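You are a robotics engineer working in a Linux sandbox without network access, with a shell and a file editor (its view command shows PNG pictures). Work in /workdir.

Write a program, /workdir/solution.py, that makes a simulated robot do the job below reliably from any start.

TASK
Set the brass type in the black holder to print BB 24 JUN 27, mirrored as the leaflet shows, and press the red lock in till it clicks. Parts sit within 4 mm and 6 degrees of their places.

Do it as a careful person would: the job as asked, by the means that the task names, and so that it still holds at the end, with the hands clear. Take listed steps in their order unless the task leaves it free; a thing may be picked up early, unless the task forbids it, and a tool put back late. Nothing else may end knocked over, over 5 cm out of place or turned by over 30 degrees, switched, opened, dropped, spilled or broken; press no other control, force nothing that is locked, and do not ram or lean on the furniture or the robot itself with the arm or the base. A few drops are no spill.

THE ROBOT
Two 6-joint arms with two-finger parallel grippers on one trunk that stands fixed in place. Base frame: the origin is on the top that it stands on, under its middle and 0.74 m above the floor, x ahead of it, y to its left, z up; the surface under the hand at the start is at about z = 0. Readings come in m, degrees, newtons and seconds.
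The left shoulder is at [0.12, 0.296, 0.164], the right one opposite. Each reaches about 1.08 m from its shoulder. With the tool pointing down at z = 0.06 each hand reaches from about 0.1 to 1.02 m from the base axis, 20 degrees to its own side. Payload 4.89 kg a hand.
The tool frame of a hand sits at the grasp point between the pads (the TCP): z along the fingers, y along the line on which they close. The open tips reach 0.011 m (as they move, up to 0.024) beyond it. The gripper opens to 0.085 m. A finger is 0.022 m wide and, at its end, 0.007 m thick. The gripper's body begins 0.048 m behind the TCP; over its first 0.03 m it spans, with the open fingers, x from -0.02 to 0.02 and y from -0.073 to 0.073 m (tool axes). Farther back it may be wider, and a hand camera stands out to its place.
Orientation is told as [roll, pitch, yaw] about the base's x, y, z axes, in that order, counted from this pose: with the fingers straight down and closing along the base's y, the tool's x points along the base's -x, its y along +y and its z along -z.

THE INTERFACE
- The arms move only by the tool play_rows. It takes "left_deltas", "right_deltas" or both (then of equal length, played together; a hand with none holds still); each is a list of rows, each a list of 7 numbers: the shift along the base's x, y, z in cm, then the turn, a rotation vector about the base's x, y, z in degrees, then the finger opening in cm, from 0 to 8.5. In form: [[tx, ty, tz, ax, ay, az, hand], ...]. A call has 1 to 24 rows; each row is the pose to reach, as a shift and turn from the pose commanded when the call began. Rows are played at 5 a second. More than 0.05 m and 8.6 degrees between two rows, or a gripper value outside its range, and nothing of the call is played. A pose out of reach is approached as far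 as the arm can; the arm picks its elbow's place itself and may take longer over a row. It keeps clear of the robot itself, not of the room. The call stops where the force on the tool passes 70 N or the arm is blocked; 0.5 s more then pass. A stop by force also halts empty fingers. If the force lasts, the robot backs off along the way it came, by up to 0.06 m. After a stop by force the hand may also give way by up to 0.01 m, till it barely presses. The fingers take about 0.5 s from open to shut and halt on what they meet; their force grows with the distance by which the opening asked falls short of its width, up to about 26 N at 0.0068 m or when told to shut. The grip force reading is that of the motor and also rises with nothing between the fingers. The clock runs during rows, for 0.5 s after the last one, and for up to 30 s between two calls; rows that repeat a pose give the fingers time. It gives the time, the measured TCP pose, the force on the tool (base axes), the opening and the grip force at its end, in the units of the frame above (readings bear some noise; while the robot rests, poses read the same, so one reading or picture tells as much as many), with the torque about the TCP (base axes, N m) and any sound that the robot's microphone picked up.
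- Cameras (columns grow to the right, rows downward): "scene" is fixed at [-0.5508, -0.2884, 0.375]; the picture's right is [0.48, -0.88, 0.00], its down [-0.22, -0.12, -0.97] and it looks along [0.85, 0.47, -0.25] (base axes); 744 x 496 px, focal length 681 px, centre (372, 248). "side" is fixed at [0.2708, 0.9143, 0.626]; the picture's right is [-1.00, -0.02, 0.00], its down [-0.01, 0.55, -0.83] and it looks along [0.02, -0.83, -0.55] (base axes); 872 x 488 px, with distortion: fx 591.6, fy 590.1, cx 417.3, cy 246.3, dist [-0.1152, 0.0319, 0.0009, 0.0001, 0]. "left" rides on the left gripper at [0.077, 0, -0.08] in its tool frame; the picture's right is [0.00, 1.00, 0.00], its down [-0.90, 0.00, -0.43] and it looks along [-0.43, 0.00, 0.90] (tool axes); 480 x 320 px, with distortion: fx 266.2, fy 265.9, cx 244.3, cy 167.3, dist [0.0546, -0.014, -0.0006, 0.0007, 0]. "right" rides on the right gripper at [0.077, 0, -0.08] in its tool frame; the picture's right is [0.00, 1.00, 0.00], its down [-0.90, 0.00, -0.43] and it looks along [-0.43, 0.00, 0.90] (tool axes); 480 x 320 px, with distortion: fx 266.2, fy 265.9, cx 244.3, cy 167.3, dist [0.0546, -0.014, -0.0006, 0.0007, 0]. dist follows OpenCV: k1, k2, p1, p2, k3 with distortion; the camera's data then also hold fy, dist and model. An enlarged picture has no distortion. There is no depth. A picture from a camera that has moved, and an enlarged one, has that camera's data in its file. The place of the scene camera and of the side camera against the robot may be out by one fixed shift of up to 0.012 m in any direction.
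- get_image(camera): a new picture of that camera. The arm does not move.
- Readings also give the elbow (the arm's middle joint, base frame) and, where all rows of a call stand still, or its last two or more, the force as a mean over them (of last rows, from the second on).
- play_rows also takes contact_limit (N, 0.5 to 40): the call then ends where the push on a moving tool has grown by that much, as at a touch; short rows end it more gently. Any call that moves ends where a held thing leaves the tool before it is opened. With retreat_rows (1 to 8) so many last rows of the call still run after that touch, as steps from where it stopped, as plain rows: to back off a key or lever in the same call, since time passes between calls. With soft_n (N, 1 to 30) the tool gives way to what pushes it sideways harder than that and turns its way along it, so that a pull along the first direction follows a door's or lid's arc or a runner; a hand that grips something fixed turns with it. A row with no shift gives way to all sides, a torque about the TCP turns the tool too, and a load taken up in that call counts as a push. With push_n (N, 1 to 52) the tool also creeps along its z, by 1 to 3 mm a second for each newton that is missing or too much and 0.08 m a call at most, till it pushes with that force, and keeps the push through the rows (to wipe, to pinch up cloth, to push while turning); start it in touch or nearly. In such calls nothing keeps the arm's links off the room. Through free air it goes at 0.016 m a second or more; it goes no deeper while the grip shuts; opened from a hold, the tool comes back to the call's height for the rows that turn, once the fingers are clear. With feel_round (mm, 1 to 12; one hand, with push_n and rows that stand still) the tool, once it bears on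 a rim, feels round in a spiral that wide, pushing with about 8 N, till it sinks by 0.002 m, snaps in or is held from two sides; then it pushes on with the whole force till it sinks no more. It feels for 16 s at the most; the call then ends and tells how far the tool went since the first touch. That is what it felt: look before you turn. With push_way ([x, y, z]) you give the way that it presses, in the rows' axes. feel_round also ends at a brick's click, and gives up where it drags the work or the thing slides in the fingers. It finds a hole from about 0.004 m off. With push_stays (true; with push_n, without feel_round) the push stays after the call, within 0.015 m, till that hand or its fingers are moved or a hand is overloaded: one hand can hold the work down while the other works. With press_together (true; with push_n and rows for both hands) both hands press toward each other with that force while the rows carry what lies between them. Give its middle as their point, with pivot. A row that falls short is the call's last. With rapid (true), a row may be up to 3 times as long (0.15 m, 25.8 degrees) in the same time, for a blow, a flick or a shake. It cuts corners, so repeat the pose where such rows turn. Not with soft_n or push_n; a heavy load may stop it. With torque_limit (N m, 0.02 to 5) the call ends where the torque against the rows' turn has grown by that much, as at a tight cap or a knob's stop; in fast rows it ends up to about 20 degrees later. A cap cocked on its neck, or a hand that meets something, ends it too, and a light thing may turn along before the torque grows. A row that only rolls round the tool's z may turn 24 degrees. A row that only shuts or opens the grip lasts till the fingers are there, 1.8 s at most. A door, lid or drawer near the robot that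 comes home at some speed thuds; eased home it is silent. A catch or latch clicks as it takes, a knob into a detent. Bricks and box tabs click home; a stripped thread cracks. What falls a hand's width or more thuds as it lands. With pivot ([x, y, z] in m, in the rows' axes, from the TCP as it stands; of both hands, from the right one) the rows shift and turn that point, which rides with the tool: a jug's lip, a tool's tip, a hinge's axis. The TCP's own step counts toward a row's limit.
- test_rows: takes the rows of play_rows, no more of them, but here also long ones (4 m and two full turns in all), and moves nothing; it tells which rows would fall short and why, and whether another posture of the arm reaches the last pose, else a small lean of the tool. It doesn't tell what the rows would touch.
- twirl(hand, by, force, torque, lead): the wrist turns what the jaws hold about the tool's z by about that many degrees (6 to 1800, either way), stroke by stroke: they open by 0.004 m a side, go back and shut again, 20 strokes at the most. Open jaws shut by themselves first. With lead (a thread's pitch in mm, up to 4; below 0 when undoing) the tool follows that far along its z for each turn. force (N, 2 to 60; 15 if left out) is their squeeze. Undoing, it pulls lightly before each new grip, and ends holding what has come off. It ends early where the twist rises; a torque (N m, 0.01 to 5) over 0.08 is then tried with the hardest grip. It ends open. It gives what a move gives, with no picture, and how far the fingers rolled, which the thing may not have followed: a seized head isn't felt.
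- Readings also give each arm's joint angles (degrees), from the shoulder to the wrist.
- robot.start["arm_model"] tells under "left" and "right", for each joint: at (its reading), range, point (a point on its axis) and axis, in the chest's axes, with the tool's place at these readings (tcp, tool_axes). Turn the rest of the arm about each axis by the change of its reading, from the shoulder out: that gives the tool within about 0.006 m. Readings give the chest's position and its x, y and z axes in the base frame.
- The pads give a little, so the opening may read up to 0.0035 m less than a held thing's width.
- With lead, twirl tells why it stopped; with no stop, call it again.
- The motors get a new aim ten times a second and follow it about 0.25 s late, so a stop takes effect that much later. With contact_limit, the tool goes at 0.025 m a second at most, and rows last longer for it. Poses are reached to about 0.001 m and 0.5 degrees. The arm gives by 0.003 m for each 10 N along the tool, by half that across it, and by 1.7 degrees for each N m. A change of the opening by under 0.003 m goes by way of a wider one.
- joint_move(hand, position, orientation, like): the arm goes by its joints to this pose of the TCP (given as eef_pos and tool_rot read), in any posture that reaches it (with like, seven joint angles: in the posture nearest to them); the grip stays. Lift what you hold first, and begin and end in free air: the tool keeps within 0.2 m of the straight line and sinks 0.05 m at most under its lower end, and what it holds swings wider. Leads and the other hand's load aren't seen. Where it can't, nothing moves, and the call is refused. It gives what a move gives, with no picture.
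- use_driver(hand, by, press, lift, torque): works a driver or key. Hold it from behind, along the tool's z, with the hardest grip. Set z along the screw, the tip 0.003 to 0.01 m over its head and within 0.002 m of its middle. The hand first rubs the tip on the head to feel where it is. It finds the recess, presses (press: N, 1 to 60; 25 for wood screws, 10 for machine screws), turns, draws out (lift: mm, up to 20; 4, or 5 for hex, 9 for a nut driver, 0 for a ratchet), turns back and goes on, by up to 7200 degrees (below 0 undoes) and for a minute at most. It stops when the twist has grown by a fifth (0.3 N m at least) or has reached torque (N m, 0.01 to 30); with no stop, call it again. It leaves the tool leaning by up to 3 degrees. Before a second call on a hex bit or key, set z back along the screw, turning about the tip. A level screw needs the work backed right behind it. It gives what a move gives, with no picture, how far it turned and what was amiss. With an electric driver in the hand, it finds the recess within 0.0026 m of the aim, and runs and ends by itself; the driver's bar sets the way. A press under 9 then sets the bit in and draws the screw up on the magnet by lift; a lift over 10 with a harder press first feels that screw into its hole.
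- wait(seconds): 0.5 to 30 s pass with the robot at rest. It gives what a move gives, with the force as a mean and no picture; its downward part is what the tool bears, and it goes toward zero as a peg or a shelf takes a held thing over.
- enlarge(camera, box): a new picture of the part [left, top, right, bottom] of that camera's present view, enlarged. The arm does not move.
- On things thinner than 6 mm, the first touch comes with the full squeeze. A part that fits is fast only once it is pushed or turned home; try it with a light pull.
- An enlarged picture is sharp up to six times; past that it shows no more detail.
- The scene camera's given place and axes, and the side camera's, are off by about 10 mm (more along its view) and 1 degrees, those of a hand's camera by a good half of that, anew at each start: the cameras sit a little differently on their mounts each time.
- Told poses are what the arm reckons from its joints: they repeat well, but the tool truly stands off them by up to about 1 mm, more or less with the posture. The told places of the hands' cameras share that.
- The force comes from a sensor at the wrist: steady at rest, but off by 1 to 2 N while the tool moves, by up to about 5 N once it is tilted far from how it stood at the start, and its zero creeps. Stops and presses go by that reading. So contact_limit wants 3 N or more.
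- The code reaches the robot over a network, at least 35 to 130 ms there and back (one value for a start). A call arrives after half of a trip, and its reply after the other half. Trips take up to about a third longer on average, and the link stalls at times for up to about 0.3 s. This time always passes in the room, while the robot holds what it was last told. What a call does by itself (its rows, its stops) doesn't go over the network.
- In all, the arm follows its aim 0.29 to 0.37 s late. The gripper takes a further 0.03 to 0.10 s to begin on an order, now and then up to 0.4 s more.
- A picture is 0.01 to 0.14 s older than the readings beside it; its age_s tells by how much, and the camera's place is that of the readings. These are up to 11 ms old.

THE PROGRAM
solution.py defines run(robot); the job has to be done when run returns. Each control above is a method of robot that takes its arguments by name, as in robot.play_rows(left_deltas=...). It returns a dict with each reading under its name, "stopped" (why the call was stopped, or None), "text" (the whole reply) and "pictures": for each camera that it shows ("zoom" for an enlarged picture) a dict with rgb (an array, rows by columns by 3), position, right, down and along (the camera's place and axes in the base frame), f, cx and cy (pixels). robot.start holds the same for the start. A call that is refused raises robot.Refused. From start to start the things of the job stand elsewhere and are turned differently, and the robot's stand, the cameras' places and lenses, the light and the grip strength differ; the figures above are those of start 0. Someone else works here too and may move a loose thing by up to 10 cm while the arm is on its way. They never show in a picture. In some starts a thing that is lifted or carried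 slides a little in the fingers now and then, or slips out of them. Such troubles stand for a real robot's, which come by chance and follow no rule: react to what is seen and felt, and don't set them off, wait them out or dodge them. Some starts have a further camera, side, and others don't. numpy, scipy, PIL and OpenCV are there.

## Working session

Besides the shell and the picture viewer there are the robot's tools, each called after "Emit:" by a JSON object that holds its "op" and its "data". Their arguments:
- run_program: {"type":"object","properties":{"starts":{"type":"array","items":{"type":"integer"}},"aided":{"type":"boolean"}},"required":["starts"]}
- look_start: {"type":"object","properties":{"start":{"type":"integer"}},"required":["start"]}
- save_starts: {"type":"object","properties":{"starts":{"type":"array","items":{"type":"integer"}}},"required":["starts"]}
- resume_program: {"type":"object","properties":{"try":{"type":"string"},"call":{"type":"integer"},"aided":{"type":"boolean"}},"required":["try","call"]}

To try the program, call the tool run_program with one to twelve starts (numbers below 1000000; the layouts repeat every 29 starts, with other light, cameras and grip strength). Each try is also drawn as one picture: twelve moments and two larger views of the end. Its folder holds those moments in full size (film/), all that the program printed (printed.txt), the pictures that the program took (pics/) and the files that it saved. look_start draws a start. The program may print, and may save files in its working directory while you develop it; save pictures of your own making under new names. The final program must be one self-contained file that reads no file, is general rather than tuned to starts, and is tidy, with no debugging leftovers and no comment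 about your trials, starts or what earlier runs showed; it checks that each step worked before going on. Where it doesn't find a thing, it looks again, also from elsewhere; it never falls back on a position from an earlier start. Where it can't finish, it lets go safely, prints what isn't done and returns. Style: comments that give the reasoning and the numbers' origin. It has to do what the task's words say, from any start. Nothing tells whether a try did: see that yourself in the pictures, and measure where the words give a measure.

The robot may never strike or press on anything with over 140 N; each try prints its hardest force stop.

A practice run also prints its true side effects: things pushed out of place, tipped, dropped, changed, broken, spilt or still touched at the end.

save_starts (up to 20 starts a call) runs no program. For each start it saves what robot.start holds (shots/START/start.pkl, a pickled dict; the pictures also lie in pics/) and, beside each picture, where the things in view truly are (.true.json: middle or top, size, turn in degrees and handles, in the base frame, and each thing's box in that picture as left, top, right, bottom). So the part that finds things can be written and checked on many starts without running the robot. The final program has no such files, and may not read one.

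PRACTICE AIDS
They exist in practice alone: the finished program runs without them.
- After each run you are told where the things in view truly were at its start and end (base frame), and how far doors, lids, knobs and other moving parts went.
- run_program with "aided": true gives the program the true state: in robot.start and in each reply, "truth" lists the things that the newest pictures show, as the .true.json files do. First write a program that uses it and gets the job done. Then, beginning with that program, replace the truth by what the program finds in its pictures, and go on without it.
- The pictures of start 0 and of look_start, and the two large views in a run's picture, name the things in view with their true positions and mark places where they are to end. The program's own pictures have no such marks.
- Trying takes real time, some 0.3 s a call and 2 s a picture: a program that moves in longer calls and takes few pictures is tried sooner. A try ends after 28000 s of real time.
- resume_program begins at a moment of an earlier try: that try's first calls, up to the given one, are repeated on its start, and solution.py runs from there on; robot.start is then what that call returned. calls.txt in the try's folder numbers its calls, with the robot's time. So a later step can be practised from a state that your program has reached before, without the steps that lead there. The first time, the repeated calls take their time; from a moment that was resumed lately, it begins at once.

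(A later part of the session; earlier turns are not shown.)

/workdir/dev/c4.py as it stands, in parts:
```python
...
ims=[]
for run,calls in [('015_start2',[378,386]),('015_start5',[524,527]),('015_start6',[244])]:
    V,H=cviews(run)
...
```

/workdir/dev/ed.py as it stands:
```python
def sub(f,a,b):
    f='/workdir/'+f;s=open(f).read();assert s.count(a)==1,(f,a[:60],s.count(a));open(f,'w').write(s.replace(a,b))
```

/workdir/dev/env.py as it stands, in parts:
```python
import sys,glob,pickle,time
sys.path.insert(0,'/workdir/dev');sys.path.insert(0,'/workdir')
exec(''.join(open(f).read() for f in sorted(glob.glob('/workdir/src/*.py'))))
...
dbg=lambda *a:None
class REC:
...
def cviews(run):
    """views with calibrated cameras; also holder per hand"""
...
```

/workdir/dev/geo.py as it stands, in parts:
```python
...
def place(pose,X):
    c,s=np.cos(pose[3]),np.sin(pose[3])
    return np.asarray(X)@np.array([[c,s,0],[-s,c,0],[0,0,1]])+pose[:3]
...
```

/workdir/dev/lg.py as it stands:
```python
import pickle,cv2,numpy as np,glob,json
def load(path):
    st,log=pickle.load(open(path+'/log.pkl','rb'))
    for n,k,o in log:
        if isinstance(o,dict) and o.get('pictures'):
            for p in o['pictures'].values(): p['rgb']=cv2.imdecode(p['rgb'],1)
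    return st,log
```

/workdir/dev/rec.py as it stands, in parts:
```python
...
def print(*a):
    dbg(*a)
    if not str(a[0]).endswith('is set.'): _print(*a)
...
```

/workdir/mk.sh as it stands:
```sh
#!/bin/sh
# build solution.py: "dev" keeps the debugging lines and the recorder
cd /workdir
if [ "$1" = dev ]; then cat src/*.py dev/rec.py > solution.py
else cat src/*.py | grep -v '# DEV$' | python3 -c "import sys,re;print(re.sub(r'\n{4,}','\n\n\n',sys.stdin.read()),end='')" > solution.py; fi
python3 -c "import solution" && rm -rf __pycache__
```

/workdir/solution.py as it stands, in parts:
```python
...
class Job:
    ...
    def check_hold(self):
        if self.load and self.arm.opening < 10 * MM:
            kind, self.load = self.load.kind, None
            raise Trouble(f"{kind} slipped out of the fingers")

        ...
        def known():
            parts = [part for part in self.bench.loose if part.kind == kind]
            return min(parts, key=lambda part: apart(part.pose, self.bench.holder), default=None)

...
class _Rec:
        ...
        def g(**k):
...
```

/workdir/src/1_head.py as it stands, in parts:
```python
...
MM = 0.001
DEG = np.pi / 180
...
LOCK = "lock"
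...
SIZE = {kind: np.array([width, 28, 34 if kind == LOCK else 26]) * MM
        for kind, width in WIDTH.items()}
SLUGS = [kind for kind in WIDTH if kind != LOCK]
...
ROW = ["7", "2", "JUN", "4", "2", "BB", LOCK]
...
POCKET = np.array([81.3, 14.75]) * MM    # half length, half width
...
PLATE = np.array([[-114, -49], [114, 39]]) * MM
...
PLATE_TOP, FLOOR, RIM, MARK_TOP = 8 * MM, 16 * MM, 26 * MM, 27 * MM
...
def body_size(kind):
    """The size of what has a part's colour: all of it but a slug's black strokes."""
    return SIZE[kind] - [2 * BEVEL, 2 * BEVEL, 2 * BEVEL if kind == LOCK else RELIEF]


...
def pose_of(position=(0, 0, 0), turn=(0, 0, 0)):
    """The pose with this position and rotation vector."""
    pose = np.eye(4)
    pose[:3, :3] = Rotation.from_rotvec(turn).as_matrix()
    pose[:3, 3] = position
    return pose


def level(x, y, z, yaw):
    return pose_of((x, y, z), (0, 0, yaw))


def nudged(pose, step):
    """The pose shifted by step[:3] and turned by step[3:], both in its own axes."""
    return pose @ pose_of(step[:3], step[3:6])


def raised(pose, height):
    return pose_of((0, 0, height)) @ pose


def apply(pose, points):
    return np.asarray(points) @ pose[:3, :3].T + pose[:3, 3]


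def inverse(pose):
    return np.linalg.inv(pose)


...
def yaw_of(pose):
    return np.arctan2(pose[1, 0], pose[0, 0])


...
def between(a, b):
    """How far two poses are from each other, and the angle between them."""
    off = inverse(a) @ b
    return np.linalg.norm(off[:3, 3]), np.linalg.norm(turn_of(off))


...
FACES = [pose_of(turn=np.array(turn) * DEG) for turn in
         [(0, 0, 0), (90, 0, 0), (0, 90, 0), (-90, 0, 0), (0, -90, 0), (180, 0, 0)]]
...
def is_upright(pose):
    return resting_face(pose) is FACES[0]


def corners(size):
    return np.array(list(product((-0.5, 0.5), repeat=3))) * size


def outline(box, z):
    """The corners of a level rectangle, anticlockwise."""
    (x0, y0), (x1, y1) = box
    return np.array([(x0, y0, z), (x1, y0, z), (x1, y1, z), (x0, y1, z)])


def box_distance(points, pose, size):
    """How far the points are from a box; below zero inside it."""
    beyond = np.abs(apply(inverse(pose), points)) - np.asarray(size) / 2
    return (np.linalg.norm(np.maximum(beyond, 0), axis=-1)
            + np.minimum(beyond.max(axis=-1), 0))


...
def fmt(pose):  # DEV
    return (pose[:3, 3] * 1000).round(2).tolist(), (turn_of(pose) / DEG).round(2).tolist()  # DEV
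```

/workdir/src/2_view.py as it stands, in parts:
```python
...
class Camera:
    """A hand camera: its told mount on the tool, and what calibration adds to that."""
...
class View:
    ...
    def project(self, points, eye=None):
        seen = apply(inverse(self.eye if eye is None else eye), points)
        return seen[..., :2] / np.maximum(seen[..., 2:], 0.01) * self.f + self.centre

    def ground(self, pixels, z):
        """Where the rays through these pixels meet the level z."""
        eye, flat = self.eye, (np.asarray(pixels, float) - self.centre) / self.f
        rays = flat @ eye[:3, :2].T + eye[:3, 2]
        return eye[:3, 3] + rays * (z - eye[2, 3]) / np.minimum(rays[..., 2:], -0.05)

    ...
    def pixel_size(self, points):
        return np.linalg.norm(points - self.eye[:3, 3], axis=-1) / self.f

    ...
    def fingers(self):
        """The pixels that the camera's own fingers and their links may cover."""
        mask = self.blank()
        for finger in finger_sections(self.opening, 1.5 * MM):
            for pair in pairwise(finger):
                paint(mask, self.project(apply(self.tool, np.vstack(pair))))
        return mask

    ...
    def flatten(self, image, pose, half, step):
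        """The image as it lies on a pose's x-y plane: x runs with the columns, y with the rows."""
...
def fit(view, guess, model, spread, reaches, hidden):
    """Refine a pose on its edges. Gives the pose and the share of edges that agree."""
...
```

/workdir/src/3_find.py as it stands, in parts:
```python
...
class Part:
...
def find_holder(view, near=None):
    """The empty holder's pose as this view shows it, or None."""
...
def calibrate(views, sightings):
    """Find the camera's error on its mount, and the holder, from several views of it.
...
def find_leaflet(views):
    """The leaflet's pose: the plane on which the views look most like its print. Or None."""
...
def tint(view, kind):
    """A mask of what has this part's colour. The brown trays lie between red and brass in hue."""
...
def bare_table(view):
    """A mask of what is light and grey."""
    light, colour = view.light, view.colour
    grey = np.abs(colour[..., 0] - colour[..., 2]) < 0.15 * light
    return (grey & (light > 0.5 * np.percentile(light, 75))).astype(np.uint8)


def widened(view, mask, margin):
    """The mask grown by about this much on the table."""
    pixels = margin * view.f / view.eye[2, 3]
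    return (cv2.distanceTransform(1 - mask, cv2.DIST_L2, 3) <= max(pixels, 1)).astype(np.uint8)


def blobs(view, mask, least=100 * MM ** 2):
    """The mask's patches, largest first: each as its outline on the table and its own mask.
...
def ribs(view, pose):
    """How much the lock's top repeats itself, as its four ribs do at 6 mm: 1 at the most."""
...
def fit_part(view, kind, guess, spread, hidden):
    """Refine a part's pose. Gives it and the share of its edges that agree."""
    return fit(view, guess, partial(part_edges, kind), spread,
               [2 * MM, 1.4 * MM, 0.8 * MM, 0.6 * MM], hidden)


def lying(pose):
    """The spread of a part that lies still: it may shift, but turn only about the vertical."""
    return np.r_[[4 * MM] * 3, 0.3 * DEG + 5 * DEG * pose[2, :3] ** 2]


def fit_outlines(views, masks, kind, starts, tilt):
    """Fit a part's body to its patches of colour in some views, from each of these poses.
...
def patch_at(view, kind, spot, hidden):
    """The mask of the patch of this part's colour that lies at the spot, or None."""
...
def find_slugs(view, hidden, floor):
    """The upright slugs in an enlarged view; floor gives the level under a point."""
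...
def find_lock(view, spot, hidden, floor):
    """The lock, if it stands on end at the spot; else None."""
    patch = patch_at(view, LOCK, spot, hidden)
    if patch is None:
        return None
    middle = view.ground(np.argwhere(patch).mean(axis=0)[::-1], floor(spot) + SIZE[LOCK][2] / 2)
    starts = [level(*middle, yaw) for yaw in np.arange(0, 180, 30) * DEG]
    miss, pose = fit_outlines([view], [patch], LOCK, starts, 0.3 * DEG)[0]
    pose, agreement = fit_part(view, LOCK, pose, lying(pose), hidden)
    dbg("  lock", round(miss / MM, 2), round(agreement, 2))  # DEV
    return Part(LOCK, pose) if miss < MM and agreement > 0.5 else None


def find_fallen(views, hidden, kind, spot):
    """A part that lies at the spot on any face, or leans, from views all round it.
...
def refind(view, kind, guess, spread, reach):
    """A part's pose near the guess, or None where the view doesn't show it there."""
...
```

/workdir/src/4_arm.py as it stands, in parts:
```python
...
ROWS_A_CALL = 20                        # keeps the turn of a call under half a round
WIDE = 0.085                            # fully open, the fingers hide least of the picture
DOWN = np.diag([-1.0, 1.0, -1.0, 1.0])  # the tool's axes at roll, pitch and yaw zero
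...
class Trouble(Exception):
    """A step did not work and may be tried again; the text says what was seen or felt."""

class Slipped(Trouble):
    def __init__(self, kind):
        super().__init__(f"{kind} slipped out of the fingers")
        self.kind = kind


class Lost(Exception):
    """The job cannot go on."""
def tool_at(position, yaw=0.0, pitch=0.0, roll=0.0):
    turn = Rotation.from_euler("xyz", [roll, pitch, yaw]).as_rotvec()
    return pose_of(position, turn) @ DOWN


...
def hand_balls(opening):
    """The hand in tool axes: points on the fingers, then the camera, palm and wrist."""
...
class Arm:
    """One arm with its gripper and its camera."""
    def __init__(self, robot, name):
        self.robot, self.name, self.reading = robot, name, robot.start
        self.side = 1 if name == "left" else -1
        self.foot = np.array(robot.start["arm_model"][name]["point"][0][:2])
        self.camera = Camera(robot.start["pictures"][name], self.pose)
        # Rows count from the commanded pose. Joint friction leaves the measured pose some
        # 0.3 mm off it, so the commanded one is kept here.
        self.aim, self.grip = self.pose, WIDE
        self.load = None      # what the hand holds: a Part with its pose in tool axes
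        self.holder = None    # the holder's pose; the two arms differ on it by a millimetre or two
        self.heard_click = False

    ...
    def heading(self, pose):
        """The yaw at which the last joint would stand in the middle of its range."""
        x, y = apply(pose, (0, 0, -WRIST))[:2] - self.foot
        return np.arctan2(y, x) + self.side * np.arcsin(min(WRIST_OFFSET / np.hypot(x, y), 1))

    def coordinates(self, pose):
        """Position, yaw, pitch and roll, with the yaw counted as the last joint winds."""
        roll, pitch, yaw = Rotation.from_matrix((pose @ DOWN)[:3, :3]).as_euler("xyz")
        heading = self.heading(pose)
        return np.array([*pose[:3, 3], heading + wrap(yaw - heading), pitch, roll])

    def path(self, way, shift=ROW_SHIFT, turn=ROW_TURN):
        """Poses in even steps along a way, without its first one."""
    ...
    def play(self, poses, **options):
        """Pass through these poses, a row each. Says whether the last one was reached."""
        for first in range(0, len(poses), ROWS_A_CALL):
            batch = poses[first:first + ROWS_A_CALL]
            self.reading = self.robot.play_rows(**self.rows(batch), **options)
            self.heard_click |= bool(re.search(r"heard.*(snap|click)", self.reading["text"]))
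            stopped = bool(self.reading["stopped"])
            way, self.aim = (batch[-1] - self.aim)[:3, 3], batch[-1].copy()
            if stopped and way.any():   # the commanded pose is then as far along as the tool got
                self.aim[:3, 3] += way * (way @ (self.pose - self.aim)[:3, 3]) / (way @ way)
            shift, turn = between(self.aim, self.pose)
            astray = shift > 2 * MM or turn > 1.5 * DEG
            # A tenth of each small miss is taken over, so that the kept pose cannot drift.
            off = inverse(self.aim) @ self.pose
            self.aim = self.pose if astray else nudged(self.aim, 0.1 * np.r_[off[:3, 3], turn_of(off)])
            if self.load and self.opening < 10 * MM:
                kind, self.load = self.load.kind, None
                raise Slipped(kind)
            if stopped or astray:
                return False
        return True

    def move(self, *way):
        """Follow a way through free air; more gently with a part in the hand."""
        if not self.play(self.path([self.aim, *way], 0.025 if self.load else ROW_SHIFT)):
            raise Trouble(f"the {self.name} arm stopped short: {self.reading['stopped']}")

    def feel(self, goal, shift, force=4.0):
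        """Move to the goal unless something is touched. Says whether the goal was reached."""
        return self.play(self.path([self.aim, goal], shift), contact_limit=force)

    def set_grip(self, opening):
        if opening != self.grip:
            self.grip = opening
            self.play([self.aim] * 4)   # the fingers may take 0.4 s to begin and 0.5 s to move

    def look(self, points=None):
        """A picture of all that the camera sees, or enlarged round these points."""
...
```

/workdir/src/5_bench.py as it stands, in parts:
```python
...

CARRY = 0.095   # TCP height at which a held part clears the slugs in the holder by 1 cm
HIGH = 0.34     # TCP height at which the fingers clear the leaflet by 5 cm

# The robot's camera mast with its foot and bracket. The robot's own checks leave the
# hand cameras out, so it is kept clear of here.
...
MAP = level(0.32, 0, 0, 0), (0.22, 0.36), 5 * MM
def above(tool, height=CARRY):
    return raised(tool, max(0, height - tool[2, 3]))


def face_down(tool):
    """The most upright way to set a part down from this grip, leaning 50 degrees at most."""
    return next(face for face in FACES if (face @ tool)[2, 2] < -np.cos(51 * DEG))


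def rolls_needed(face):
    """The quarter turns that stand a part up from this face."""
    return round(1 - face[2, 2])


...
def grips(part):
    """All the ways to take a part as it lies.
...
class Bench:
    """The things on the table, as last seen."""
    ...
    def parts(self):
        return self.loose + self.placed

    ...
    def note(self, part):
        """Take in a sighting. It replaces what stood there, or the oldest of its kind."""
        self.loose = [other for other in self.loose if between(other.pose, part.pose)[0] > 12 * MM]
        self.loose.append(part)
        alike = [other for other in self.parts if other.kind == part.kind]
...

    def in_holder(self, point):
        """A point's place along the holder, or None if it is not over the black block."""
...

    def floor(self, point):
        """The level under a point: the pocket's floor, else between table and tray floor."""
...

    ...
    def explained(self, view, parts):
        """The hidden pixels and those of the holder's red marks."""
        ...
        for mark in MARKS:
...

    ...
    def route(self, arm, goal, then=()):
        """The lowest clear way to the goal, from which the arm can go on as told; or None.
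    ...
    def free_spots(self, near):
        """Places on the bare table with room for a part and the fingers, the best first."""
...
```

```bash
cd /workdir && cat > src/6_job.py <<'E'


# ---------------------------------------------------------------------------------------
# Getting about and looking
# ---------------------------------------------------------------------------------------

# Poses to search the table from, as x, y to the arm's own side, pitch in degrees. The first
# three take in that arm's half; the others see past the fingers, the leaflet and the mast.
OUTLOOKS = [(0.32, 0.16, 30), (0.38, 0.27, 0), (0.34, 0.02, 5),
            (0.40, 0.36, 32), (0.28, 0.02, 32), (0.52, 0.42, 0), (0.52, 0.22, 10), (0.42, 0.10, 20)]


class Explorer:
    """The two arms as carriers of cameras. One is at work while the other is parked."""

    def __init__(self, robot):
        self.arms = [Arm(robot, "right"), Arm(robot, "left")]
        self.arm = self.arms[0]
        self.bench = Bench()
        self.lock_fell = False   # on end, it may then be upside down

    def try_to_go(self, goal):
        way = self.bench.route(self.arm, goal)
        if way is not None:
            self.arm.move(*way)
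        return way is not None

    def go(self, goal):
        if not self.try_to_go(goal):
            raise Trouble(f"there is no clear way for the {self.arm.name} hand")

    def use(self, arm):
        if arm is not self.arm:
            self.go(self.arm.parking)
            self.arm = arm
            if arm.holder is not None:
                self.bench.holder = arm.holder

    def arms_for(self, point):
        """Both arms, the one on the point's side first; near the middle, the one at work."""
        return sorted(self.arms, key=lambda arm: -arm.side * point[1] - 0.2 * (arm is self.arm))

    def prepare(self):
        """Calibrate each hand's camera and let it search its half of the table."""
        for arm in self.arms:
            arm.move(above(arm.aim, HIGH))
        self.arms[1].move(self.arms[1].parking)
        for arm in self.arms:
            self.use(arm)
            self.find_fixtures()
            for x, y, pitch in OUTLOOKS[:3]:
                if self.try_to_go(tool_at((x, y * arm.side, HIGH), 0, pitch * DEG)):
                    self.scan()

    def find_fixtures(self):
        """Find the holder and the leaflet, and calibrate this hand's camera on the holder."""
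        arm, bench = self.arm, self.bench
        for x, y in [(0.30, 0), (0.30, 0.1), (0.24, -0.1), (0.38, -0.1), (0.36, 0.2)]:
            overviews = []
            for pitch in (-15, 12):
                arm.move(above(arm.aim, HIGH), tool_at((x, y * arm.side, HIGH + 0.02), 0, pitch * DEG))
                overviews.append(arm.look())
            holder = find_holder(overviews[-1])
            leaflet = find_leaflet(overviews) if bench.leaflet is None else bench.leaflet
            if holder is None or leaflet is None:
                continue
            bench.holder, bench.leaflet = holder, leaflet
            if self.calibrate_camera():
                # With the camera's true place the same pictures tell the leaflet's better.
                better = find_leaflet(overviews)
                bench.leaflet = leaflet if better is None else better
                dbg("leaflet", fmt(bench.leaflet @ pose_of((0, 0.1015, 0))))  # DEV
                return
        raise Lost("the holder or the leaflet was not found")

    def facing_holder(self, yaw, distance):
        """A pose in which the holder shows 10 degrees above the picture's middle, clear of the fingers."""
        tool = tool_at((0, 0, 0), yaw)
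        eye = tool @ self.arm.camera.mount @ pose_of(turn=(10 * DEG, 0, 0))
        return pose_of(self.bench.holder[:3, 3] - apply(eye, (0, 0, distance))) @ tool

    def calibrate_camera(self):
        """Three yaws tell a camera's shift from the holder's, two distances its tilt."""
        arm, bench = self.arm, self.bench
        plate = apply(bench.holder, outline(PLATE + [[-0.02], [0.02]], PLATE_TOP))
        views, sightings = [], []
        for yaw, distance in [(0, 0.34), (0, 0.22), (80, 0.3), (80, 0.42), (-80, 0.42), (-80, 0.3)]:
            if self.try_to_go(self.facing_holder(yaw * DEG, distance)):
                view = arm.look(plate)
                sighting = find_holder(view, bench.holder)
                if sighting is not None:
                    views.append(view)
                    sightings.append(sighting)
        dbg("calibration views", len(views))  # DEV
        if len(views) < 4:
            return False
        holder, agreement = calibrate(views, sightings)
        dbg("calibrated", arm.name, round(agreement, 2), fmt(holder), fmt(nudged(np.eye(4), arm.camera.error)))  # DEV
        if agreement < 0.8:
            arm.camera.error = np.zeros(6)
            return False
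        bench.holder = arm.holder = holder
        return True

    def scan(self):
        """Note the bare table, and read each patch of brass or red that is not yet known.

        Gives the patches that stay unread, each as whether it is red and its place.
        """
        arm, bench, unread = self.arm, self.bench, []
        wide = arm.look()
        bench.bare |= wide.flatten(bare_table(wide) & (1 - bench.hidden(wide, [])), *MAP)
        for red in (False, True):
            mask = tint(wide, LOCK if red else SLUGS[0])

            def unknown():
                return mask & (1 - widened(wide, bench.explained(wide, bench.parts), 3 * MM))

            while patches := blobs(wide, unknown()):
                points, blob = patches[0]
                spot = points.mean(axis=0)
                # What lies farther off or is larger than this is none of the job's parts.
                if -0.1 < spot[0] < 0.75 and abs(spot[1]) < 0.6 and np.ptp(points, axis=0).max() < 0.2:
                    self.read(np.vstack([points + corner for corner in corners([0.06, 0.06, 0])]), red)
                    unread += [(red, rest.mean(axis=0)) for rest, _ in blobs(wide, unknown() & blob)]
                mask &= 1 - blob
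        dbg("  unread", [(red, (spot[:2] / MM).round().tolist()) for red, spot in unread])  # DEV
        return unread

    def read(self, points, red):
        """Note the upright parts in a picture enlarged round these points."""
        bench, view = self.bench, self.arm.look(points)
        if red:
            hidden = bench.explained(view, [part for part in bench.parts if part.kind != LOCK])
            found = [] if self.lock_fell else find_lock(view, points.mean(axis=0), hidden, bench.floor)
        else:
            found = find_slugs(view, bench.hidden(view, bench.placed), bench.floor)
        for part in found:
            bench.note(part)
            dbg("  found", part.kind, fmt(part.pose))  # DEV

    def examine(self, spot, red):
        """Look at an unread patch from all round, and note it if it is a missing part."""
        bench, views = self.bench, []
        around = spot + corners([0.09, 0.09, 0.05])
        # The spot lies between the open fingers, 7 cm beyond their tips. With the camera
        # leaning down it is seen at 45 degrees; near the robot only other leans are in reach.
        stances = [(azimuth, -15, 0) for azimuth in range(-150, 180, 60)]
        stances += product(range(-135, 180, 45), [35], [0, 90, -90, 180])
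        for arm in self.arms_for(spot):
            self.use(arm)
            arm.set_grip(WIDE)
            for azimuth, lean, spin in stances:
                tool = (level(*spot, arm.heading(pose_of(spot)) + azimuth * DEG)
                        @ tool_at((0, 0, 0), 0, lean * DEG) @ level(0, 0, 0, spin * DEG)
                        @ pose_of((0.02, 0, -0.08)))
                sight = (tool @ arm.camera.mount)[:3, 3] - spot
                if all(view.sight(spot) @ sight < np.cos(38 * DEG) * np.linalg.norm(sight) for view in views):
                    if self.try_to_go(tool):
                        views.append(arm.look(around))
            if len(views) >= 3:
                break
        if not red:
            for view in views:
                for part in find_slugs(view, bench.hidden(view, bench.parts), bench.floor):
                    bench.note(part)
        hidden = [bench.explained(view, bench.parts) for view in views]
        REC.note("examine", spot, red, len(views), bench.missing, [(p.kind, p.pose) for p in bench.parts], bench.holder, bench.leaflet)  # DEV
        fits = [find_fallen(views, hidden, kind, spot) for kind in bench.missing if (kind == LOCK) == red]
        if any(fits):
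            bench.note(min(filter(None, fits), key=lambda result: result[0])[1])
            dbg("  fallen", bench.loose[-1].kind, fmt(bench.loose[-1].pose), bench.loose[-1].pose[:3, 2].round(2))  # DEV

    def outlooks(self):
        """Take a camera to one place after another: first near where it is, then everywhere."""
        self.arm.set_grip(WIDE)
        here = self.arm.aim[:2, 3]
        for height in (0.22, HIGH):
            yield self.try_to_go(tool_at((*here, height), self.arm.coordinates(self.arm.aim)[3]))
        for places, arm in product((OUTLOOKS[:3], OUTLOOKS[3:]), self.arms_for(here)):
            self.use(arm)
            arm.set_grip(WIDE)
            for x, y, pitch in places:
                yield self.try_to_go(tool_at((x, y * arm.side, HIGH), 0, pitch * DEG))

    def search(self):
        """Find all the missing parts. What was moved or fell may also be in the way."""
        bench, examined = self.bench, []
        dbg("search", bench.missing)  # DEV
        for _ in filter(None, self.outlooks()):
            for red, spot in self.scan():
                wanted = any((kind == LOCK) == red for kind in bench.missing)
                # A second try is made, since the place may have been judged badly from afar.
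                if wanted and sum(np.linalg.norm(spot - other) < 0.03 for other in examined) < 2:
                    examined.append(spot)
                    self.examine(spot, red)
            if not bench.missing:
                return
        raise Lost(f"{' and '.join(bench.missing)} could not be found")

    def see(self, kind, guess, spread=None, reach=8 * MM):
        """A part's pose, from a new picture of where it should be; or None."""
        view = self.arm.look(apply(guess, corners(SIZE[kind] + 2 * reach)))
        return refind(view, kind, guess, lying(guess) if spread is None else spread, reach)


# ---------------------------------------------------------------------------------------
# The job
# ---------------------------------------------------------------------------------------

# The pocket is 4.6 mm longer than the row. Gaps of 0.3 mm leave the lock 2.8 mm to go in.
GAP = 0.3 * MM
PLACES = [sum(SIZE[kind][0] + GAP for kind in ROW[:index + 1]) - SIZE[ROW[index]][0] / 2 - POCKET[0]
          for index in range(len(ROW))]
PLACES[-1] = POCKET[0] - 1.2 * MM - SIZE[LOCK][0] / 2   # the middle of the gap that is left

# Between the pads a part can only slide, and turn about the line on which they close.
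HELD = [5 * MM, MM, 5 * MM, 0.5 * DEG, 8 * DEG, 0.5 * DEG]


class Typesetter(Explorer):
    def __init__(self, robot):
        super().__init__(robot)
        self.blocked = []   # tool poses at which a grip has failed

    @property
    def clicked(self):
        return any(arm.heard_click for arm in self.arms)

    # ----- Taking a part and putting it down -----

    def options(self, arm, part):
        """The grips for which there is room, each with its tool pose; the best first."""
        ranked = []
        for grip in grips(part):
            tool = part.pose @ grip.tool
            room = self.bench.room(arm, [above(tool), tool], grip.opening, part)
            turn = abs(arm.coordinates(tool)[3] - arm.heading(tool))
            failures = sum(np.all(np.less(between(tool, other), (0.01, 10 * DEG))) for other in self.blocked)
            # Saving a regrip counts most, then room, a small lean and a small turn.
            cost = 5 * grip.regrips + 6 * failures - 150 * min(room, 6 * MM) + grip.lean + 0.1 * turn
            if room > MM:
                ranked.append((cost, grip, tool))
        return [option[1:] for option in sorted(ranked, key=lambda option: option[0])]

    def approach(self, part):
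        """Bring a hand above the part, opened for the best grip that is in reach; gives that."""
        for arm in self.arms_for(part.pose[:3, 3]):
            self.use(arm)
            for grip, tool in self.options(arm, part):
                before, arm.grip = arm.grip, grip.opening   # the fingers go there on the way
                way = self.bench.route(arm, above(tool), then=[tool])
                if way is not None:
                    dbg("pick", part.kind, arm.name, grip.regrips, round(grip.lean / DEG), grip.width, len(way))  # DEV
                    arm.move(*way)
                    return grip
                arm.grip = before
        raise Lost(f"{part.kind} is out of reach")

    def confirm(self, part):
        """Look at a loose part again, and forget it if it is gone. Someone may move it."""
        pose = self.see(part.kind, part.pose)
        if pose is None:
            self.bench.loose.remove(part)
            raise Trouble(f"{part.kind} is no longer where it was seen")
        part.pose = pose

    def pick(self, part):
        """Take the part and lift it. Says whether the grip is fit for the pocket."""
        grip = self.approach(part)
        arm = self.arm
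        self.confirm(part)
        arm.move(above(part.pose @ grip.tool))
        arm.feel(part.pose @ grip.tool, 4 * MM)
        self.confirm(part)
        tool = part.pose @ grip.tool
        shift, turn = between(tool, arm.pose)
        dbg("  beside", fmt(inverse(tool) @ arm.pose), "z", (apply(part.pose, corners(SIZE[part.kind]))[:, 2].min() / MM).round(1))  # DEV
        if shift > 5 * MM or turn > 8 * DEG:
            self.blocked.append(tool)
            raise Trouble(f"the fingers did not come down beside {part.kind}")
        if shift > MM:
            arm.feel(tool, MM)
        arm.set_grip(0.0)
        if abs(arm.opening - grip.width) > 3.5 * MM:   # by that much the pads may give
            self.blocked.append(tool)
            raise Trouble(f"the fingers closed on {arm.opening / MM:.0f} mm, not on {part.kind}")
        # The pads square the part and centre it between them.
        offset = (inverse(arm.pose) @ tool)[:3, 3] * [1, 0, 1]
        self.bench.loose.remove(part)
        arm.load = Part(part.kind, pose_of(offset) @ inverse(grip.tool))
        arm.move(above(arm.aim))
        return grip.regrips == 0

    def release(self):
        """Open just clear of the part and rise."""
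        arm = self.arm
        arm.load = None
        arm.set_grip(arm.opening + 8 * MM)
        arm.move(raised(arm.aim, 0.02), above(arm.aim))

    def set_aside(self):
        """Put the held part on the bare table, as upright as can be and turned for its next grip."""
        arm, bench, load = self.arm, self.bench, self.arm.load
        face = face_down(inverse(load.pose))
        height = np.abs(face[2, :3]) @ SIZE[load.kind] / 2
        for spot in bench.free_spots(arm.aim)[:80]:
            poses = [level(*spot[:2], height, yaw) @ face for yaw in np.arange(0, 360, 30) * DEG]
            poses.sort(key=lambda pose: abs(arm.coordinates(pose @ inverse(load.pose))[3]
                                            - arm.coordinates(arm.aim)[3]))
            for pose in poses:
                tool = pose @ inverse(load.pose)
                if bench.room(arm, [above(tool), tool], arm.opening + 8 * MM) < 2 * MM:
                    continue
                grip, again = next(iter(self.options(arm, Part(load.kind, pose))), (None, None))
                if grip is None or grip.regrips > rolls_needed(face):
                    continue
                way = bench.route(arm, above(tool), then=[tool, above(tool), above(again), again])
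                if way is not None:
                    dbg("aside", fmt(pose), len(way))  # DEV
                    arm.move(*way)
                    if arm.feel(raised(tool, 8 * MM), 4 * MM):
                        arm.feel(raised(tool, -5 * MM), MM)
                    dbg("  stands", fmt(inverse(pose) @ arm.pose @ load.pose), arm.force)  # DEV
                    self.release()
                    bench.note(Part(load.kind, pose))
                    return
        raise Lost(f"there is no free place to put {load.kind} down")

    # ----- Setting a part -----

    def seat(self, index, holder):
        return holder @ pose_of((PLACES[index], 0, FLOOR + SIZE[ROW[index]][2] / 2))

    def sits(self, part, index):
        """Whether a part is in that place, to well within the 4 mm and 6 degrees allowed."""
        seat = self.seat(index, self.bench.holder)
        turns = (0, np.pi) if part.kind == LOCK else (0,)   # the lock is the same both ways round
        shift, turn = min((between(seat, part.pose @ level(0, 0, 0, turn)) for turn in turns),
                          key=lambda miss: miss[1])
        return part.kind == ROW[index] and shift < 3.2 * MM and turn < 4.5 * DEG

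    def measure(self):
        """Look at the held part and at the holder from one pose; gives the holder's pose.

        The arm's and the camera's own errors are then the same in both, and drop out.
        """
        arm, bench, load = self.arm, self.bench, self.arm.load
        held = Part(load.kind, self.see(load.kind, arm.pose @ load.pose, HELD, 10 * MM))
        if held.pose is None:
            raise Trouble(f"{load.kind} is not seen in the fingers as it was taken")
        load.pose = inverse(arm.pose) @ held.pose
        view = arm.look(apply(bench.holder, outline(PLATE, PLATE_TOP)))
        REC.note("holder", bench.holder, bench.leaflet, [(p.kind, p.pose) for p in bench.parts + [held]])  # DEV
        holder, agreement = fit(view, bench.holder, holder_edges, [MM, MM, 0.3 * MM, 1e-3, 1e-3, 3e-3],
                                [2 * MM, 1.2 * MM, 0.8 * MM], bench.hidden(view, bench.parts + [held]))
        dbg("  holder", round(agreement, 2), fmt(inverse(bench.holder) @ holder), "held", fmt(load.pose @ DOWN))  # DEV
        return holder if agreement > 0.5 else bench.holder

    def insert(self):
        """Lower the held part into the next place of the row and let go of it."""
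        arm, bench, load, index = self.arm, self.bench, self.arm.load, len(self.bench.placed)
        # A slug goes in 2 mm clear of the one before and is slid up to it on the floor.
        lead = 0 if load.kind == LOCK else 2 * MM
        for along, across in np.array([(0, 0), (0.4, 0.5), (-0.4, -0.5), (-0.8, 1), (0.8, -1)]) * MM:
            self.go(above(self.seat(index, bench.holder) @ inverse(load.pose)))
            seat = self.seat(index, self.measure())
            home = seat @ inverse(load.pose)
            entry = seat @ pose_of((lead + along, across, 0)) @ inverse(load.pose)
            if bench.room(arm, [above(entry), entry], arm.opening, *bench.placed[-1:]) < 0:
                raise Trouble(f"{load.kind} has slid too far in the fingers")
            arm.move(above(entry))
            if arm.feel(raised(entry, RIM - FLOOR + 3 * MM), 4 * MM):
                dbg("  over", fmt(inverse(raised(seat, 0.013)) @ arm.pose @ load.pose))  # DEV
                arm.feel(raised(entry, -2 * MM), 1.2 * MM)
            dbg("  down", fmt(inverse(seat) @ arm.pose @ load.pose), arm.force, bool(arm.reading["stopped"]))  # DEV
            if (arm.pose - entry)[2, 3] < 4 * MM or self.clicked:   # on the rim it would be 10 mm
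                break
        else:
            raise Trouble(f"{load.kind} does not go into the pocket")
        if load.kind == LOCK:
            self.press_lock()
        else:
            arm.feel(raised(home, (arm.aim - home)[2, 3]), 0.8 * MM, force=6)
            dbg("  slid", fmt(inverse(seat) @ arm.pose @ load.pose), arm.force, bool(arm.reading["stopped"]))  # DEV
        self.release()
        pose = self.see(load.kind, seat)
        if pose is None:
            raise Trouble(f"{load.kind} is not seen in its place")
        bench.note(Part(load.kind, pose))

    def press_lock(self):
        """Press harder step by step till the catch is heard."""
        for force in (10, 20, 30):
            if not self.clicked:   # the arm gives by 0.3 mm a newton
                self.arm.feel(raised(self.arm.aim, -0.4 * MM * force), MM, force)
        if not self.clicked:
            raise Trouble("the lock did not click")

    def check_row(self):
        """Look over the row. From the first part that is out of place on, it counts as loose."""
        bench = self.bench
        self.arm.set_grip(WIDE)
        self.go(self.facing_holder(yaw_of(bench.holder) + np.pi / 2, 0.22))
        row, bench.placed = bench.placed, []
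        for index, part in enumerate(row):
            part.pose = self.see(part.kind, self.seat(index, bench.holder))
            if part.pose is None:
                continue
            in_order = index == len(bench.placed) and self.sits(part, index)
            (bench.placed if in_order else bench.loose).append(part)
        return len(bench.placed) == len(row)

    # ----- The whole -----

    def come_clear(self):
        """After trouble: rise with an empty hand; what it still holds is put on the table."""
        arm = self.arm
        if not arm.load and arm.grip == 0 and arm.opening > 5 * MM:
            arm.set_grip(arm.opening + 8 * MM)
        arm.move(above(arm.aim))
        if arm.load:
            self.set_aside()

    def advance(self):
        """Do what comes next for the first free place of the row."""
        bench, index = self.bench, len(self.bench.placed)
        strays = sorted((part for part in bench.loose if bench.in_holder(part.pose[:3, 3]) is not None),
                        key=lambda part: bench.in_holder(part.pose[:3, 3]))
        if strays and self.sits(strays[0], index) and (ROW[index] != LOCK or self.clicked):
            bench.loose.remove(strays[0])
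            bench.placed.append(strays[0])
            print(f"{ROW[index]} is set.")
            dbg("  at", fmt(inverse(self.seat(index, bench.holder)) @ strays[0].pose), REC.t)  # DEV
        elif strays:   # the holder is cleared from the open end, where the fingers have room
            if self.pick(strays[-1]) and [part.kind for part in strays] == [ROW[index]]:
                self.insert()
            else:
                self.set_aside()
        elif ROW[index] != LOCK or self.check_row():   # once locked, nothing can be put right
            part = min((part for part in bench.loose if part.kind == ROW[index]),
                       key=lambda part: between(part.pose, self.arm.aim)[0])
            if self.pick(part):
                self.insert()
            else:
                self.set_aside()

    def set_row(self):
        bench, troubled = self.bench, False
        for _ in range(60):   # a row takes 14 steps, and a fallen part up to five more
            try:
                if troubled:
                    self.come_clear()
                if self.clicked and not any(part.kind == LOCK for part in bench.loose):
                    return
                if bench.missing:
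                    self.search()
                    if bench.placed:   # what fell may have struck the row
                        self.check_row()
                troubled = False
                if not bench.missing:
                    self.advance()
            except Trouble as trouble:
                print(f"Trying again: {trouble}.")
                self.lock_fell |= isinstance(trouble, Slipped) and trouble.kind == LOCK
                troubled = True
        raise Lost("too many steps have failed")

    def do(self):
        self.prepare()
        self.set_row()
        print("check", self.check_row(), len(self.bench.placed))
        self.go(self.arm.parking)


def run(robot):
    Typesetter(robot).do()
E
python3 - <<'E'
import sys;sys.path.insert(0,'/workdir/dev')
from ed import sub
sub('src/3_find.py','''"""The lock, if it stands on end at the spot; else None."""''','''"""A list with the lock, if it stands on end at the spot."""''')
sub('src/3_find.py','''    if patch is None:
        return None
    middle = view''','''    if patch is None:
        return []
    middle = view''')
sub('src/3_find.py',"return Part(LOCK, pose) if miss < MM and agreement > 0.5 else None","return [Part(LOCK, pose)] if miss < MM and agreement > 0.5 else []")
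sub('src/4_arm.py','''        self.camera = Camera(robot''','''        self.parking = tool_at((0.38, self.side * 0.56, HIGH + 0.02))   # leaves the other all the table
        self.camera = Camera(robot''')
sub('src/5_bench.py','''CARRY = 0.095   # TCP height at which a held part clears the slugs in the holder by 1 cm
HIGH = 0.34     # TCP height at which the fingers clear the leaflet by 5 cm

''','')
sub('src/4_arm.py','''WIDE = 0.085 ''','''CARRY = 0.095                           # TCP height: a held part clears the set slugs by 1 cm
HIGH = 0.34                             # TCP height: the fingers clear the leaflet by 5 cm
WIDE = 0.085 ''')
E
./mk.sh dev && cat > dev/c5.py <<'E'
from env import *
import json
# offline: lock finding on the survey data, ribs, and the fallen 2 of start 0
for run in ['015_start%d'%i for i in (1,2,3,4,5,6)]:
    V,H=cviews(run);out=[]
    for c,v in V.items():
        if v.wide or v.f<900: continue
        m=tint(v,LOCK)&(1-v.fingers());b=blobs(v,m,300*MM**2)
        if not b: continue
        spot=b[0][0].mean(0)
        if np.linalg.norm(v.project(spot)-[240,160])>60: continue
        L=[];dbg=lambda *a:L.append(a[1:])
        f=find_lock(v,spot,v.fingers(),lambda p:.0025)
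        out.append((c,round(float(v.eye[2,3]),2),[tuple(map(float,l)) for l in L],f and (fmt(f[0].pose)[0],round(float(ribs(v,f[0].pose)),2))))
    for o in out[:4]:print(run[4:],*o)
E
cd dev && python3 c5.py
```

```text
start2 39 0.42 [] ([428.25, 27.09, 15.43], 0.99)
start2 378 0.18 [] ([428.18, 26.48, 16.74], 0.87)
start2 405 0.18 [] ([259.09, 78.05, 15.88], 0.82)
start2 414 0.28 [] ([259.77, 79.23, 19.05], 0.91)
start3 34 0.46 [] ([144.22, 1.36, 15.51], 0.97)
start5 34 0.45 [] ([137.49, 74.25, 13.21], 0.83)
start5 524 0.17 [] ([139.1, 72.25, 16.75], 0.83)
start5 538 0.17 [] ([138.96, 72.26, 16.76], 0.7)
start5 552 0.17 [] ([138.87, 72.13, 17.0], 0.76)
start6 35 0.44 [] ([257.82, -128.19, 15.22], 0.96)
start6 244 0.17 [] []
start6 258 0.17 [] []
start6 272 0.17 [] []
```

```bash
cd /workdir/dev && cat > c6.py <<'E'
import env
from env import *
null=[];pos=[]
for run in ['015_start%d'%i for i in (2,3,5,6)]+['013_start%d'%i for i in (1,6,13,17,24,28)]:
    V=cviews(run)[0] if run[2]=='5' else {v.call:v for v in views('../runs/'+run)};out=[]
    for c,v in V.items():
        if v.wide or v.f<700: continue
        m=tint(v,LOCK)&(1-v.fingers());b=blobs(v,m,400*MM**2)
        if not b: continue
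        spot=b[0][0].mean(0)
        if np.linalg.norm(v.project(spot)-[240,160])>60 or v.eye[2,3]<.15: continue
        L=[];env.dbg=lambda *a:L.append(a[1:])
        f=find_lock(v,spot,v.fingers(),lambda p:.0025)
        out.append((c,*[tuple(map(float,l)) for l in L],f and round(float(ribs(v,f[0].pose)),2)))
        if f:
            p=f[0].pose
            for F,d in((FACES[2],.010),(FACES[4],.010),(FACES[1],.014),(FACES[3],.014)):
                q=p@F@pose_of((0,0,d-.017))
                if v.sight(p[:3,3])@q[:3,2]>.3:
                    for a in(0,.002,-.002):
                        for t in ((0,np.pi/2) if d==.01 else (0,)): null.append(ribs(v,q@level(0,a,0,t)))
    print(run[2:],out[:5])
print(len(null),np.sort(null)[-8:].round(2),np.std(null))
E
python3 c6.py
```

```text
5_start2 [(39, (0.84, 0.84), 0.99), (378, (0.68, 0.83), 0.87), (405, (0.74, 0.82), 0.82), (414, (0.75, 0.69), 0.91), (419, (0.68, 0.81), 0.59)]
5_start3 [(34, (0.77, 0.81), 0.97)]
5_start5 [(34, (0.91, 0.86), 0.83), (524, (0.72, 0.83), 0.83), (533, (0.94, 0.83), 0.93), (538, (0.7, 0.83), 0.7), (547, (0.93, 0.83), 0.95)]
5_start6 [(35, (0.5, 0.89), 0.96), (244, (1.04, 0.84), []), (253, (1.01, 0.83), []), (258, (1.02, 0.83), []), (267, (1.0, 0.83), [])]
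3_start1 [(21, (1.13, 0.75), [])]
3_start6 [(20, (0.4, 0.81), 0.93)]
3_start13 [(15, (0.82, 0.79), 0.93), (34, (0.67, 0.83), 0.85)]
3_start17 [(32, (0.9, 0.83), 0.99)]
3_start24 [(39, (0.88, 0.86), 0.81)]
3_start28 [(16, (0.78, 0.77), 0.98)]
120 [0.2  0.21 0.21 0.22 0.27 0.27 0.28 0.3 ] 0.11964293877941391
```

```bash
cd /workdir/dev && cat > c7.py <<'E'
import env
from env import *
D=np.array([(np.cos(a), np.sin(a)) for a in np.arange(0, 360, 15) * DEG]).T
for run,cs in [('015_start2',(39,378)),('015_start5',(34,524,533)),('015_start6',(35,244))]:
    V,H=cviews(run)
    for c in cs:
        v=V[c];b=blobs(v,tint(v,LOCK)&(1-v.fingers()),400*MM**2);spot=b[0][0].mean(0)
        m=patch_at(v,LOCK,spot,v.fingers())
        mid=v.ground(np.argwhere(m).mean(0)[::-1],.0195)
        miss,p=fit_outlines([v],[m],LOCK,[level(*mid,y*DEG) for y in range(0,180,30)],.3*DEG)[0]
        q,a=fit_part(v,LOCK,p,lying(p),v.fingers())
        ext=(np.argwhere(m)[:,::-1]@D).max(0);s=v.pixel_size(q[:3,3])
        for P in (p,q): print(c,round(s/MM,2),fmt(P)[0],(((v.project(apply(P,corners(body_size(LOCK))))@D).max(0)-ext)*s/MM).round(1)[::2])
E
python3 c7.py
```

```text
39 0.36 [427.57, 25.79, 17.39] [0.5 0.3 0.  0.3 0.2 0.2 2.3 3.2 3.5 2.4 0.2 0.1]
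39 0.36 [428.25, 27.09, 15.43] [ 0.1 -0.1 -0.   0.3  0.1  0.4  2.3  3.1  3.5  2.3 -0.2 -0.1]
378 0.17 [429.53, 27.65, 15.43] [-0.1  0.4  1.1  1.3  0.7  0.6 -0.5  0.3  1.1  1.4  0.7  0.5]
378 0.17 [428.18, 26.48, 16.74] [-0.2  0.3  0.3 -0.   0.2  0.2 -0.2  1.1  2.   2.2  2.1  1.2]
34 0.36 [139.1, 71.75, 17.59] [ 0.5 -0.   0.2  1.7  0.6  2.5  3.4  4.6  0.4  0.7  0.   0.3]
34 0.36 [137.49, 74.25, 13.21] [ 0.5 -0.2 -0.   1.5  0.2  2.1  3.1  4.2  0.1  0.6 -0.2  0.2]
524 0.17 [140.12, 73.67, 15.4] [-0.5  0.3  0.7  0.7  0.9  0.6 -0.3  0.6  1.3  1.2  1.2  0.6]
524 0.17 [139.1, 72.25, 16.75] [-0.1  0.3  0.3  0.   0.2  0.2 -0.2  1.2  2.2  2.4  2.3  1.5]
533 0.32 [139.33, 72.17, 17.67] [-0.3  0.4  0.2  0.5  0.6  0.4 -0.   1.9  3.3  4.   3.3  1.7]
533 0.32 [138.97, 71.76, 18.36] [-0.2  0.3  0.2 -0.1  0.1  0.2 -0.3  1.9  3.7  4.   3.5  2.1]
35 0.3 [257.92, -128.37, 18.19] [ 0.4  0.2  0.   0.7  1.5  1.5  0.8 -0.   0.3  0.2  0.4  0.5]
35 0.3 [257.82, -128.19, 15.22] [ 0.3 -0.3 -0.3  1.   1.5  1.4  0.7 -0.1  0.3  0.3  0.1  0.3]
244 0.18 [258.6, -128.05, 16.27] [-0.2  0.1  0.2  0.   0.4  0.3 -3.6 -2.   2.   1.8  1.7  0.8]
244 0.18 [258.23, -128.47, 16.73] [ 0.   0.2  0.3 -0.1  0.2  0.2 -3.7 -2.   2.2  2.2  2.2  1.3]
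```

```bash
cd /workdir && python3 - <<'E'
import sys;sys.path.insert(0,'/workdir/dev')
from ed import sub
sub('src/3_find.py',"return [Part(LOCK, pose)] if miss < MM and agreement > 0.5 else []","return [Part(LOCK, pose)] if miss < 1.5 * MM and agreement > 0.5 and ribs(view, pose) > 0.5 else []")
sub('src/3_find.py','''"""A list with the lock, if it stands on end at the spot."""''','''"""A list with the lock, if it stands upright at the spot."""''')
sub('src/6_job.py','''        self.lock_fell = False   # on end, it may then be upside down
''','')
sub('src/6_job.py','[] if self.lock_fell else find_lock','find_lock')
sub('src/6_job.py','''                self.lock_fell |= isinstance(trouble, Slipped) and trouble.kind == LOCK
''','')
sub('src/4_arm.py','''class Slipped(Trouble):
    def __init__(self, kind):
        super().__init__(f"{kind} slipped out of the fingers")
        self.kind = kind


''','')
sub('src/4_arm.py','raise Slipped(kind)','raise Trouble(f"{kind} slipped out of the fingers")')
E
cat > dev/exp1.py <<'E'
def _exp(robot):
    global face_down
    j=Typesetter(robot);j.prepare();b=j.bench
    if b.missing:j.search()
    for kind,target in ((LOCK,FACES[2]),('4',FACES[2]),('BB',FACES[1])):
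        part=next(p for p in b.loose if p.kind==kind)
        opt,fd,rn=j.options,face_down,rolls_needed
        j.options=lambda arm,p:[(g,t) for g,t in opt(arm,p) if p is not part or (abs(g.lean-45*DEG)<.01 and (target@g.tool)[2,2]<-.6)]
        j.pick(part)
        face_down=lambda tool:target if np.allclose(tool,inverse(j.arm.load.pose)) else fd(tool)
        j.set_aside();face_down=fd;j.options=opt
        dbg('true',kind,fmt(b.loose[-1].pose),b.loose[-1].pose[:3,2].round(2));b.loose.pop()
    j.set_row();print('check',j.check_row())
_run=_exp
E
./mk.sh dev && cat dev/exp1.py >> solution.py
```

```text
(no output)
```

Emit:
{"op": "run_program", "data": {"starts": [5]}}

```text
start 5: the program ran to its end; ended at 78 s after 81 calls; force stops 0; side effects: none; picture: runs/016_start5/film.png
truly, at the start (base frame, m): figure seven type slug middle [0.149, -0.048, 0.013], turned -86.0 degrees; figure two type slug middle [0.209, 0.01, 0.013], turned -175.0 degrees; june type slug middle [0.165, -0.182, 0.013], turned 135.0 degrees; figure four type slug middle [0.437, 0.077, 0.013], turned 153.0 degrees; figure two type slug middle [0.434, -0.029, 0.013], turned 80.0 degrees; best before type slug middle [0.445, -0.175, 0.013], turned 133.0 degrees; type lock middle [0.14, 0.072, 0.017], turned 63.0 degrees; leaflet middle [0.602, 0.068, 0.133], turned -97.0 degrees; january type slug middle [0.36, -0.265, 0.018], turned -87.0 degrees; word tray middle [0.325, -0.22, 0.006], turned -90.0 degrees; figure three type slug middle [0.36, 0.32, 0.018], turned -92.0 degrees; july type slug middle [0.29, -0.175, 0.018], turned -88.0 degrees; figure tray middle [0.325, 0.32, 0.006], turned -90.0 degrees
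truly, at the end (base frame, m): figure seven type slug middle [0.149, -0.048, 0.013], turned -86.0 degrees; figure two type slug middle [0.209, 0.01, 0.013], turned -175.0 degrees; june type slug middle [0.165, -0.182, 0.013], turned 135.0 degrees; figure four type slug middle [0.437, 0.077, 0.013], turned 153.0 degrees; figure two type slug middle [0.434, -0.029, 0.013], turned 80.0 degrees; best before type slug middle [0.445, -0.175, 0.013], turned 133.0 degrees; type lock middle [0.14, 0.072, 0.017], turned 63.0 degrees; figure three type slug middle [0.36, 0.32, 0.018], turned -92.0 degrees; figure tray middle [0.325, 0.32, 0.006], turned -90.0 degrees
py", line 1689, in _exp
    j.pick(part)
    ~~~~~~^^^^^^
  File "solution.py", line 1438, in pick
    grip = self.approach(part)
  File "solution.py", line 1426, in approach
    raise Lost(f"{part.kind} is out of reach")
<run_path>.Lost: lock is out of reach

calls 81 cpu 11.6 time 78.2
```

```bash
cd /workdir/dev && cat > c8.py <<'E'
from env import *
st,log=load('../runs/016_start5')
class R: start=st
j=Typesetter(R);b=j.bench;b.holder=level(.325,.05,0,-np.pi/2);b.leaflet=level(.602,.068,0,-97*DEG)@pose_of((0,-.1015,0))
for kind,face in ((LOCK,0),('2',2),('2',1),('2',5),('JUN',1),('JUN',2),('JUN',5),('BB',2),(LOCK,2)):
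    f=FACES[face];p=Part(kind,level(.2,-.12,np.abs(f[2,:3])@SIZE[kind]/2,.3)@f);out=[]
    for g in grips(p):
        if g.lean>40*DEG:
            t=p.pose@g.tool;fd=face_down(g.tool)
            if kind!=LOCK and rolls_needed(fd)>=rolls_needed(f):continue
            q=level(.2,-.12,np.abs(fd[2,:3])@SIZE[kind]/2,.3)@fd
            out.append((round(g.lean/DEG),g.regrips,round(g.width/MM),round(b.room(j.arms[0],[t],g.opening)/MM),round(b.room(j.arms[0],[q@g.tool],g.opening)/MM),round(box_distance(hand_balls(g.opening)[:,:3][hand_balls(g.opening)[:,2]<-.03],inverse(g.tool),SIZE[kind]).min()/MM)))
    print(kind,face,out[:8])
t=time.time();j.options(j.arms[0],p);print(time.time()-t)
E
python3 c8.py
```

```text
lock 0 [(45, 1, 28, 14, 14, 43), (45, 1, 20, 14, 14, 40), (45, 1, 28, 14, 14, 43), (45, 1, 20, 14, 14, 40), (45, 1, 28, 14, 14, 43), (45, 1, 20, 14, 14, 40), (45, 1, 28, 9, 9, 43), (45, 1, 20, 14, 14, 40)]
2 2 [(45, 1, 28, 4, 6, 46), (45, 1, 28, 0, 6, 46), (60, 1, 28, 4, 9, 46), (60, 1, 28, -29, 9, 46)]
2 1 [(45, 1, 16, 8, 6, 40), (45, 1, 16, 8, 6, 40), (60, 1, 16, 6, 8, 41), (60, 1, 16, -27, 8, 41)]
2 5 [(45, 2, 28, 6, 0, 46), (45, 2, 16, 6, 8, 40), (45, 2, 28, 6, 4, 46), (45, 2, 16, 6, 8, 40), (45, 2, 28, 6, 4, 46), (45, 2, 16, 6, 8, 40), (45, 2, 28, 1, 4, 46), (45, 2, 16, 6, 8, 40)]
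JUN 1 [(45, 1, 44, 9, 6, 40), (45, 1, 44, 8, 7, 40), (60, 1, 44, 7, 10, 41), (60, 1, 44, -28, 10, 41)]
JUN 2 [(45, 1, 28, 24, 6, 41), (45, 1, 28, 18, 6, 41), (60, 1, 28, 22, 9, 41), (60, 1, 28, -11, 9, 41)]
JUN 5 [(45, 2, 28, 6, 18, 41), (45, 2, 44, 7, 8, 40), (45, 2, 28, 6, 24, 41), (45, 2, 44, 7, 8, 40), (45, 2, 28, 6, 24, 41), (45, 2, 44, 6, 9, 40), (45, 2, 28, 0, 24, 41), (45, 2, 44, 6, 9, 40)]
BB 2 [(45, 1, 28, 10, 6, 41), (45, 1, 28, 5, 6, 41), (60, 1, 28, 8, 9, 41), (60, 1, 28, -25, 9, 41)]
lock 2 [(45, 1, 28, 4, 14, 43), (45, 2, 34, 4, 9, 43), (45, 2, 28, 4, 4, 43), (45, 2, 34, 4, 4, 43), (45, 2, 28, 4, 4, 43), (45, 2, 34, 4, 4, 43), (45, 1, 28, -1, 14, 43), (45, 2, 34, 4, 9, 43)]
0.06889176368713379
```

```bash
cd /workdir && cat > dev/exp1.py <<'E'
def _exp(robot):
    global face_down
    j=Typesetter(robot);j.prepare();b=j.bench
    if b.missing:j.search()
    for kind,target in ((LOCK,FACES[2]),('4',FACES[2]),('BB',FACES[1])):
        part=next(p for p in b.loose if p.kind==kind)
        j.pick(part);j.set_aside();part=b.loose[-1]
        opt,fd,rn=j.options,face_down,rolls_needed
        j.options=lambda arm,p:[(g,t) for g,t in opt(arm,p) if p is not part or (abs(g.lean-45*DEG)<.01 and (target@g.tool)[2,2]<-.6)]
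        j.pick(part)
        face_down=lambda tool:target if np.allclose(tool,inverse(j.arm.load.pose)) else fd(tool)
        j.set_aside();face_down=fd;j.options=opt
        dbg('true',kind,fmt(b.loose[-1].pose),b.loose[-1].pose[:3,2].round(2))
    b.loose=[p for p in b.loose if is_upright(p.pose)]
    j.set_row();print('check',j.check_row())
_run=_exp
E
./mk.sh dev && cat dev/exp1.py >> solution.py
```

```text
(no output)
```

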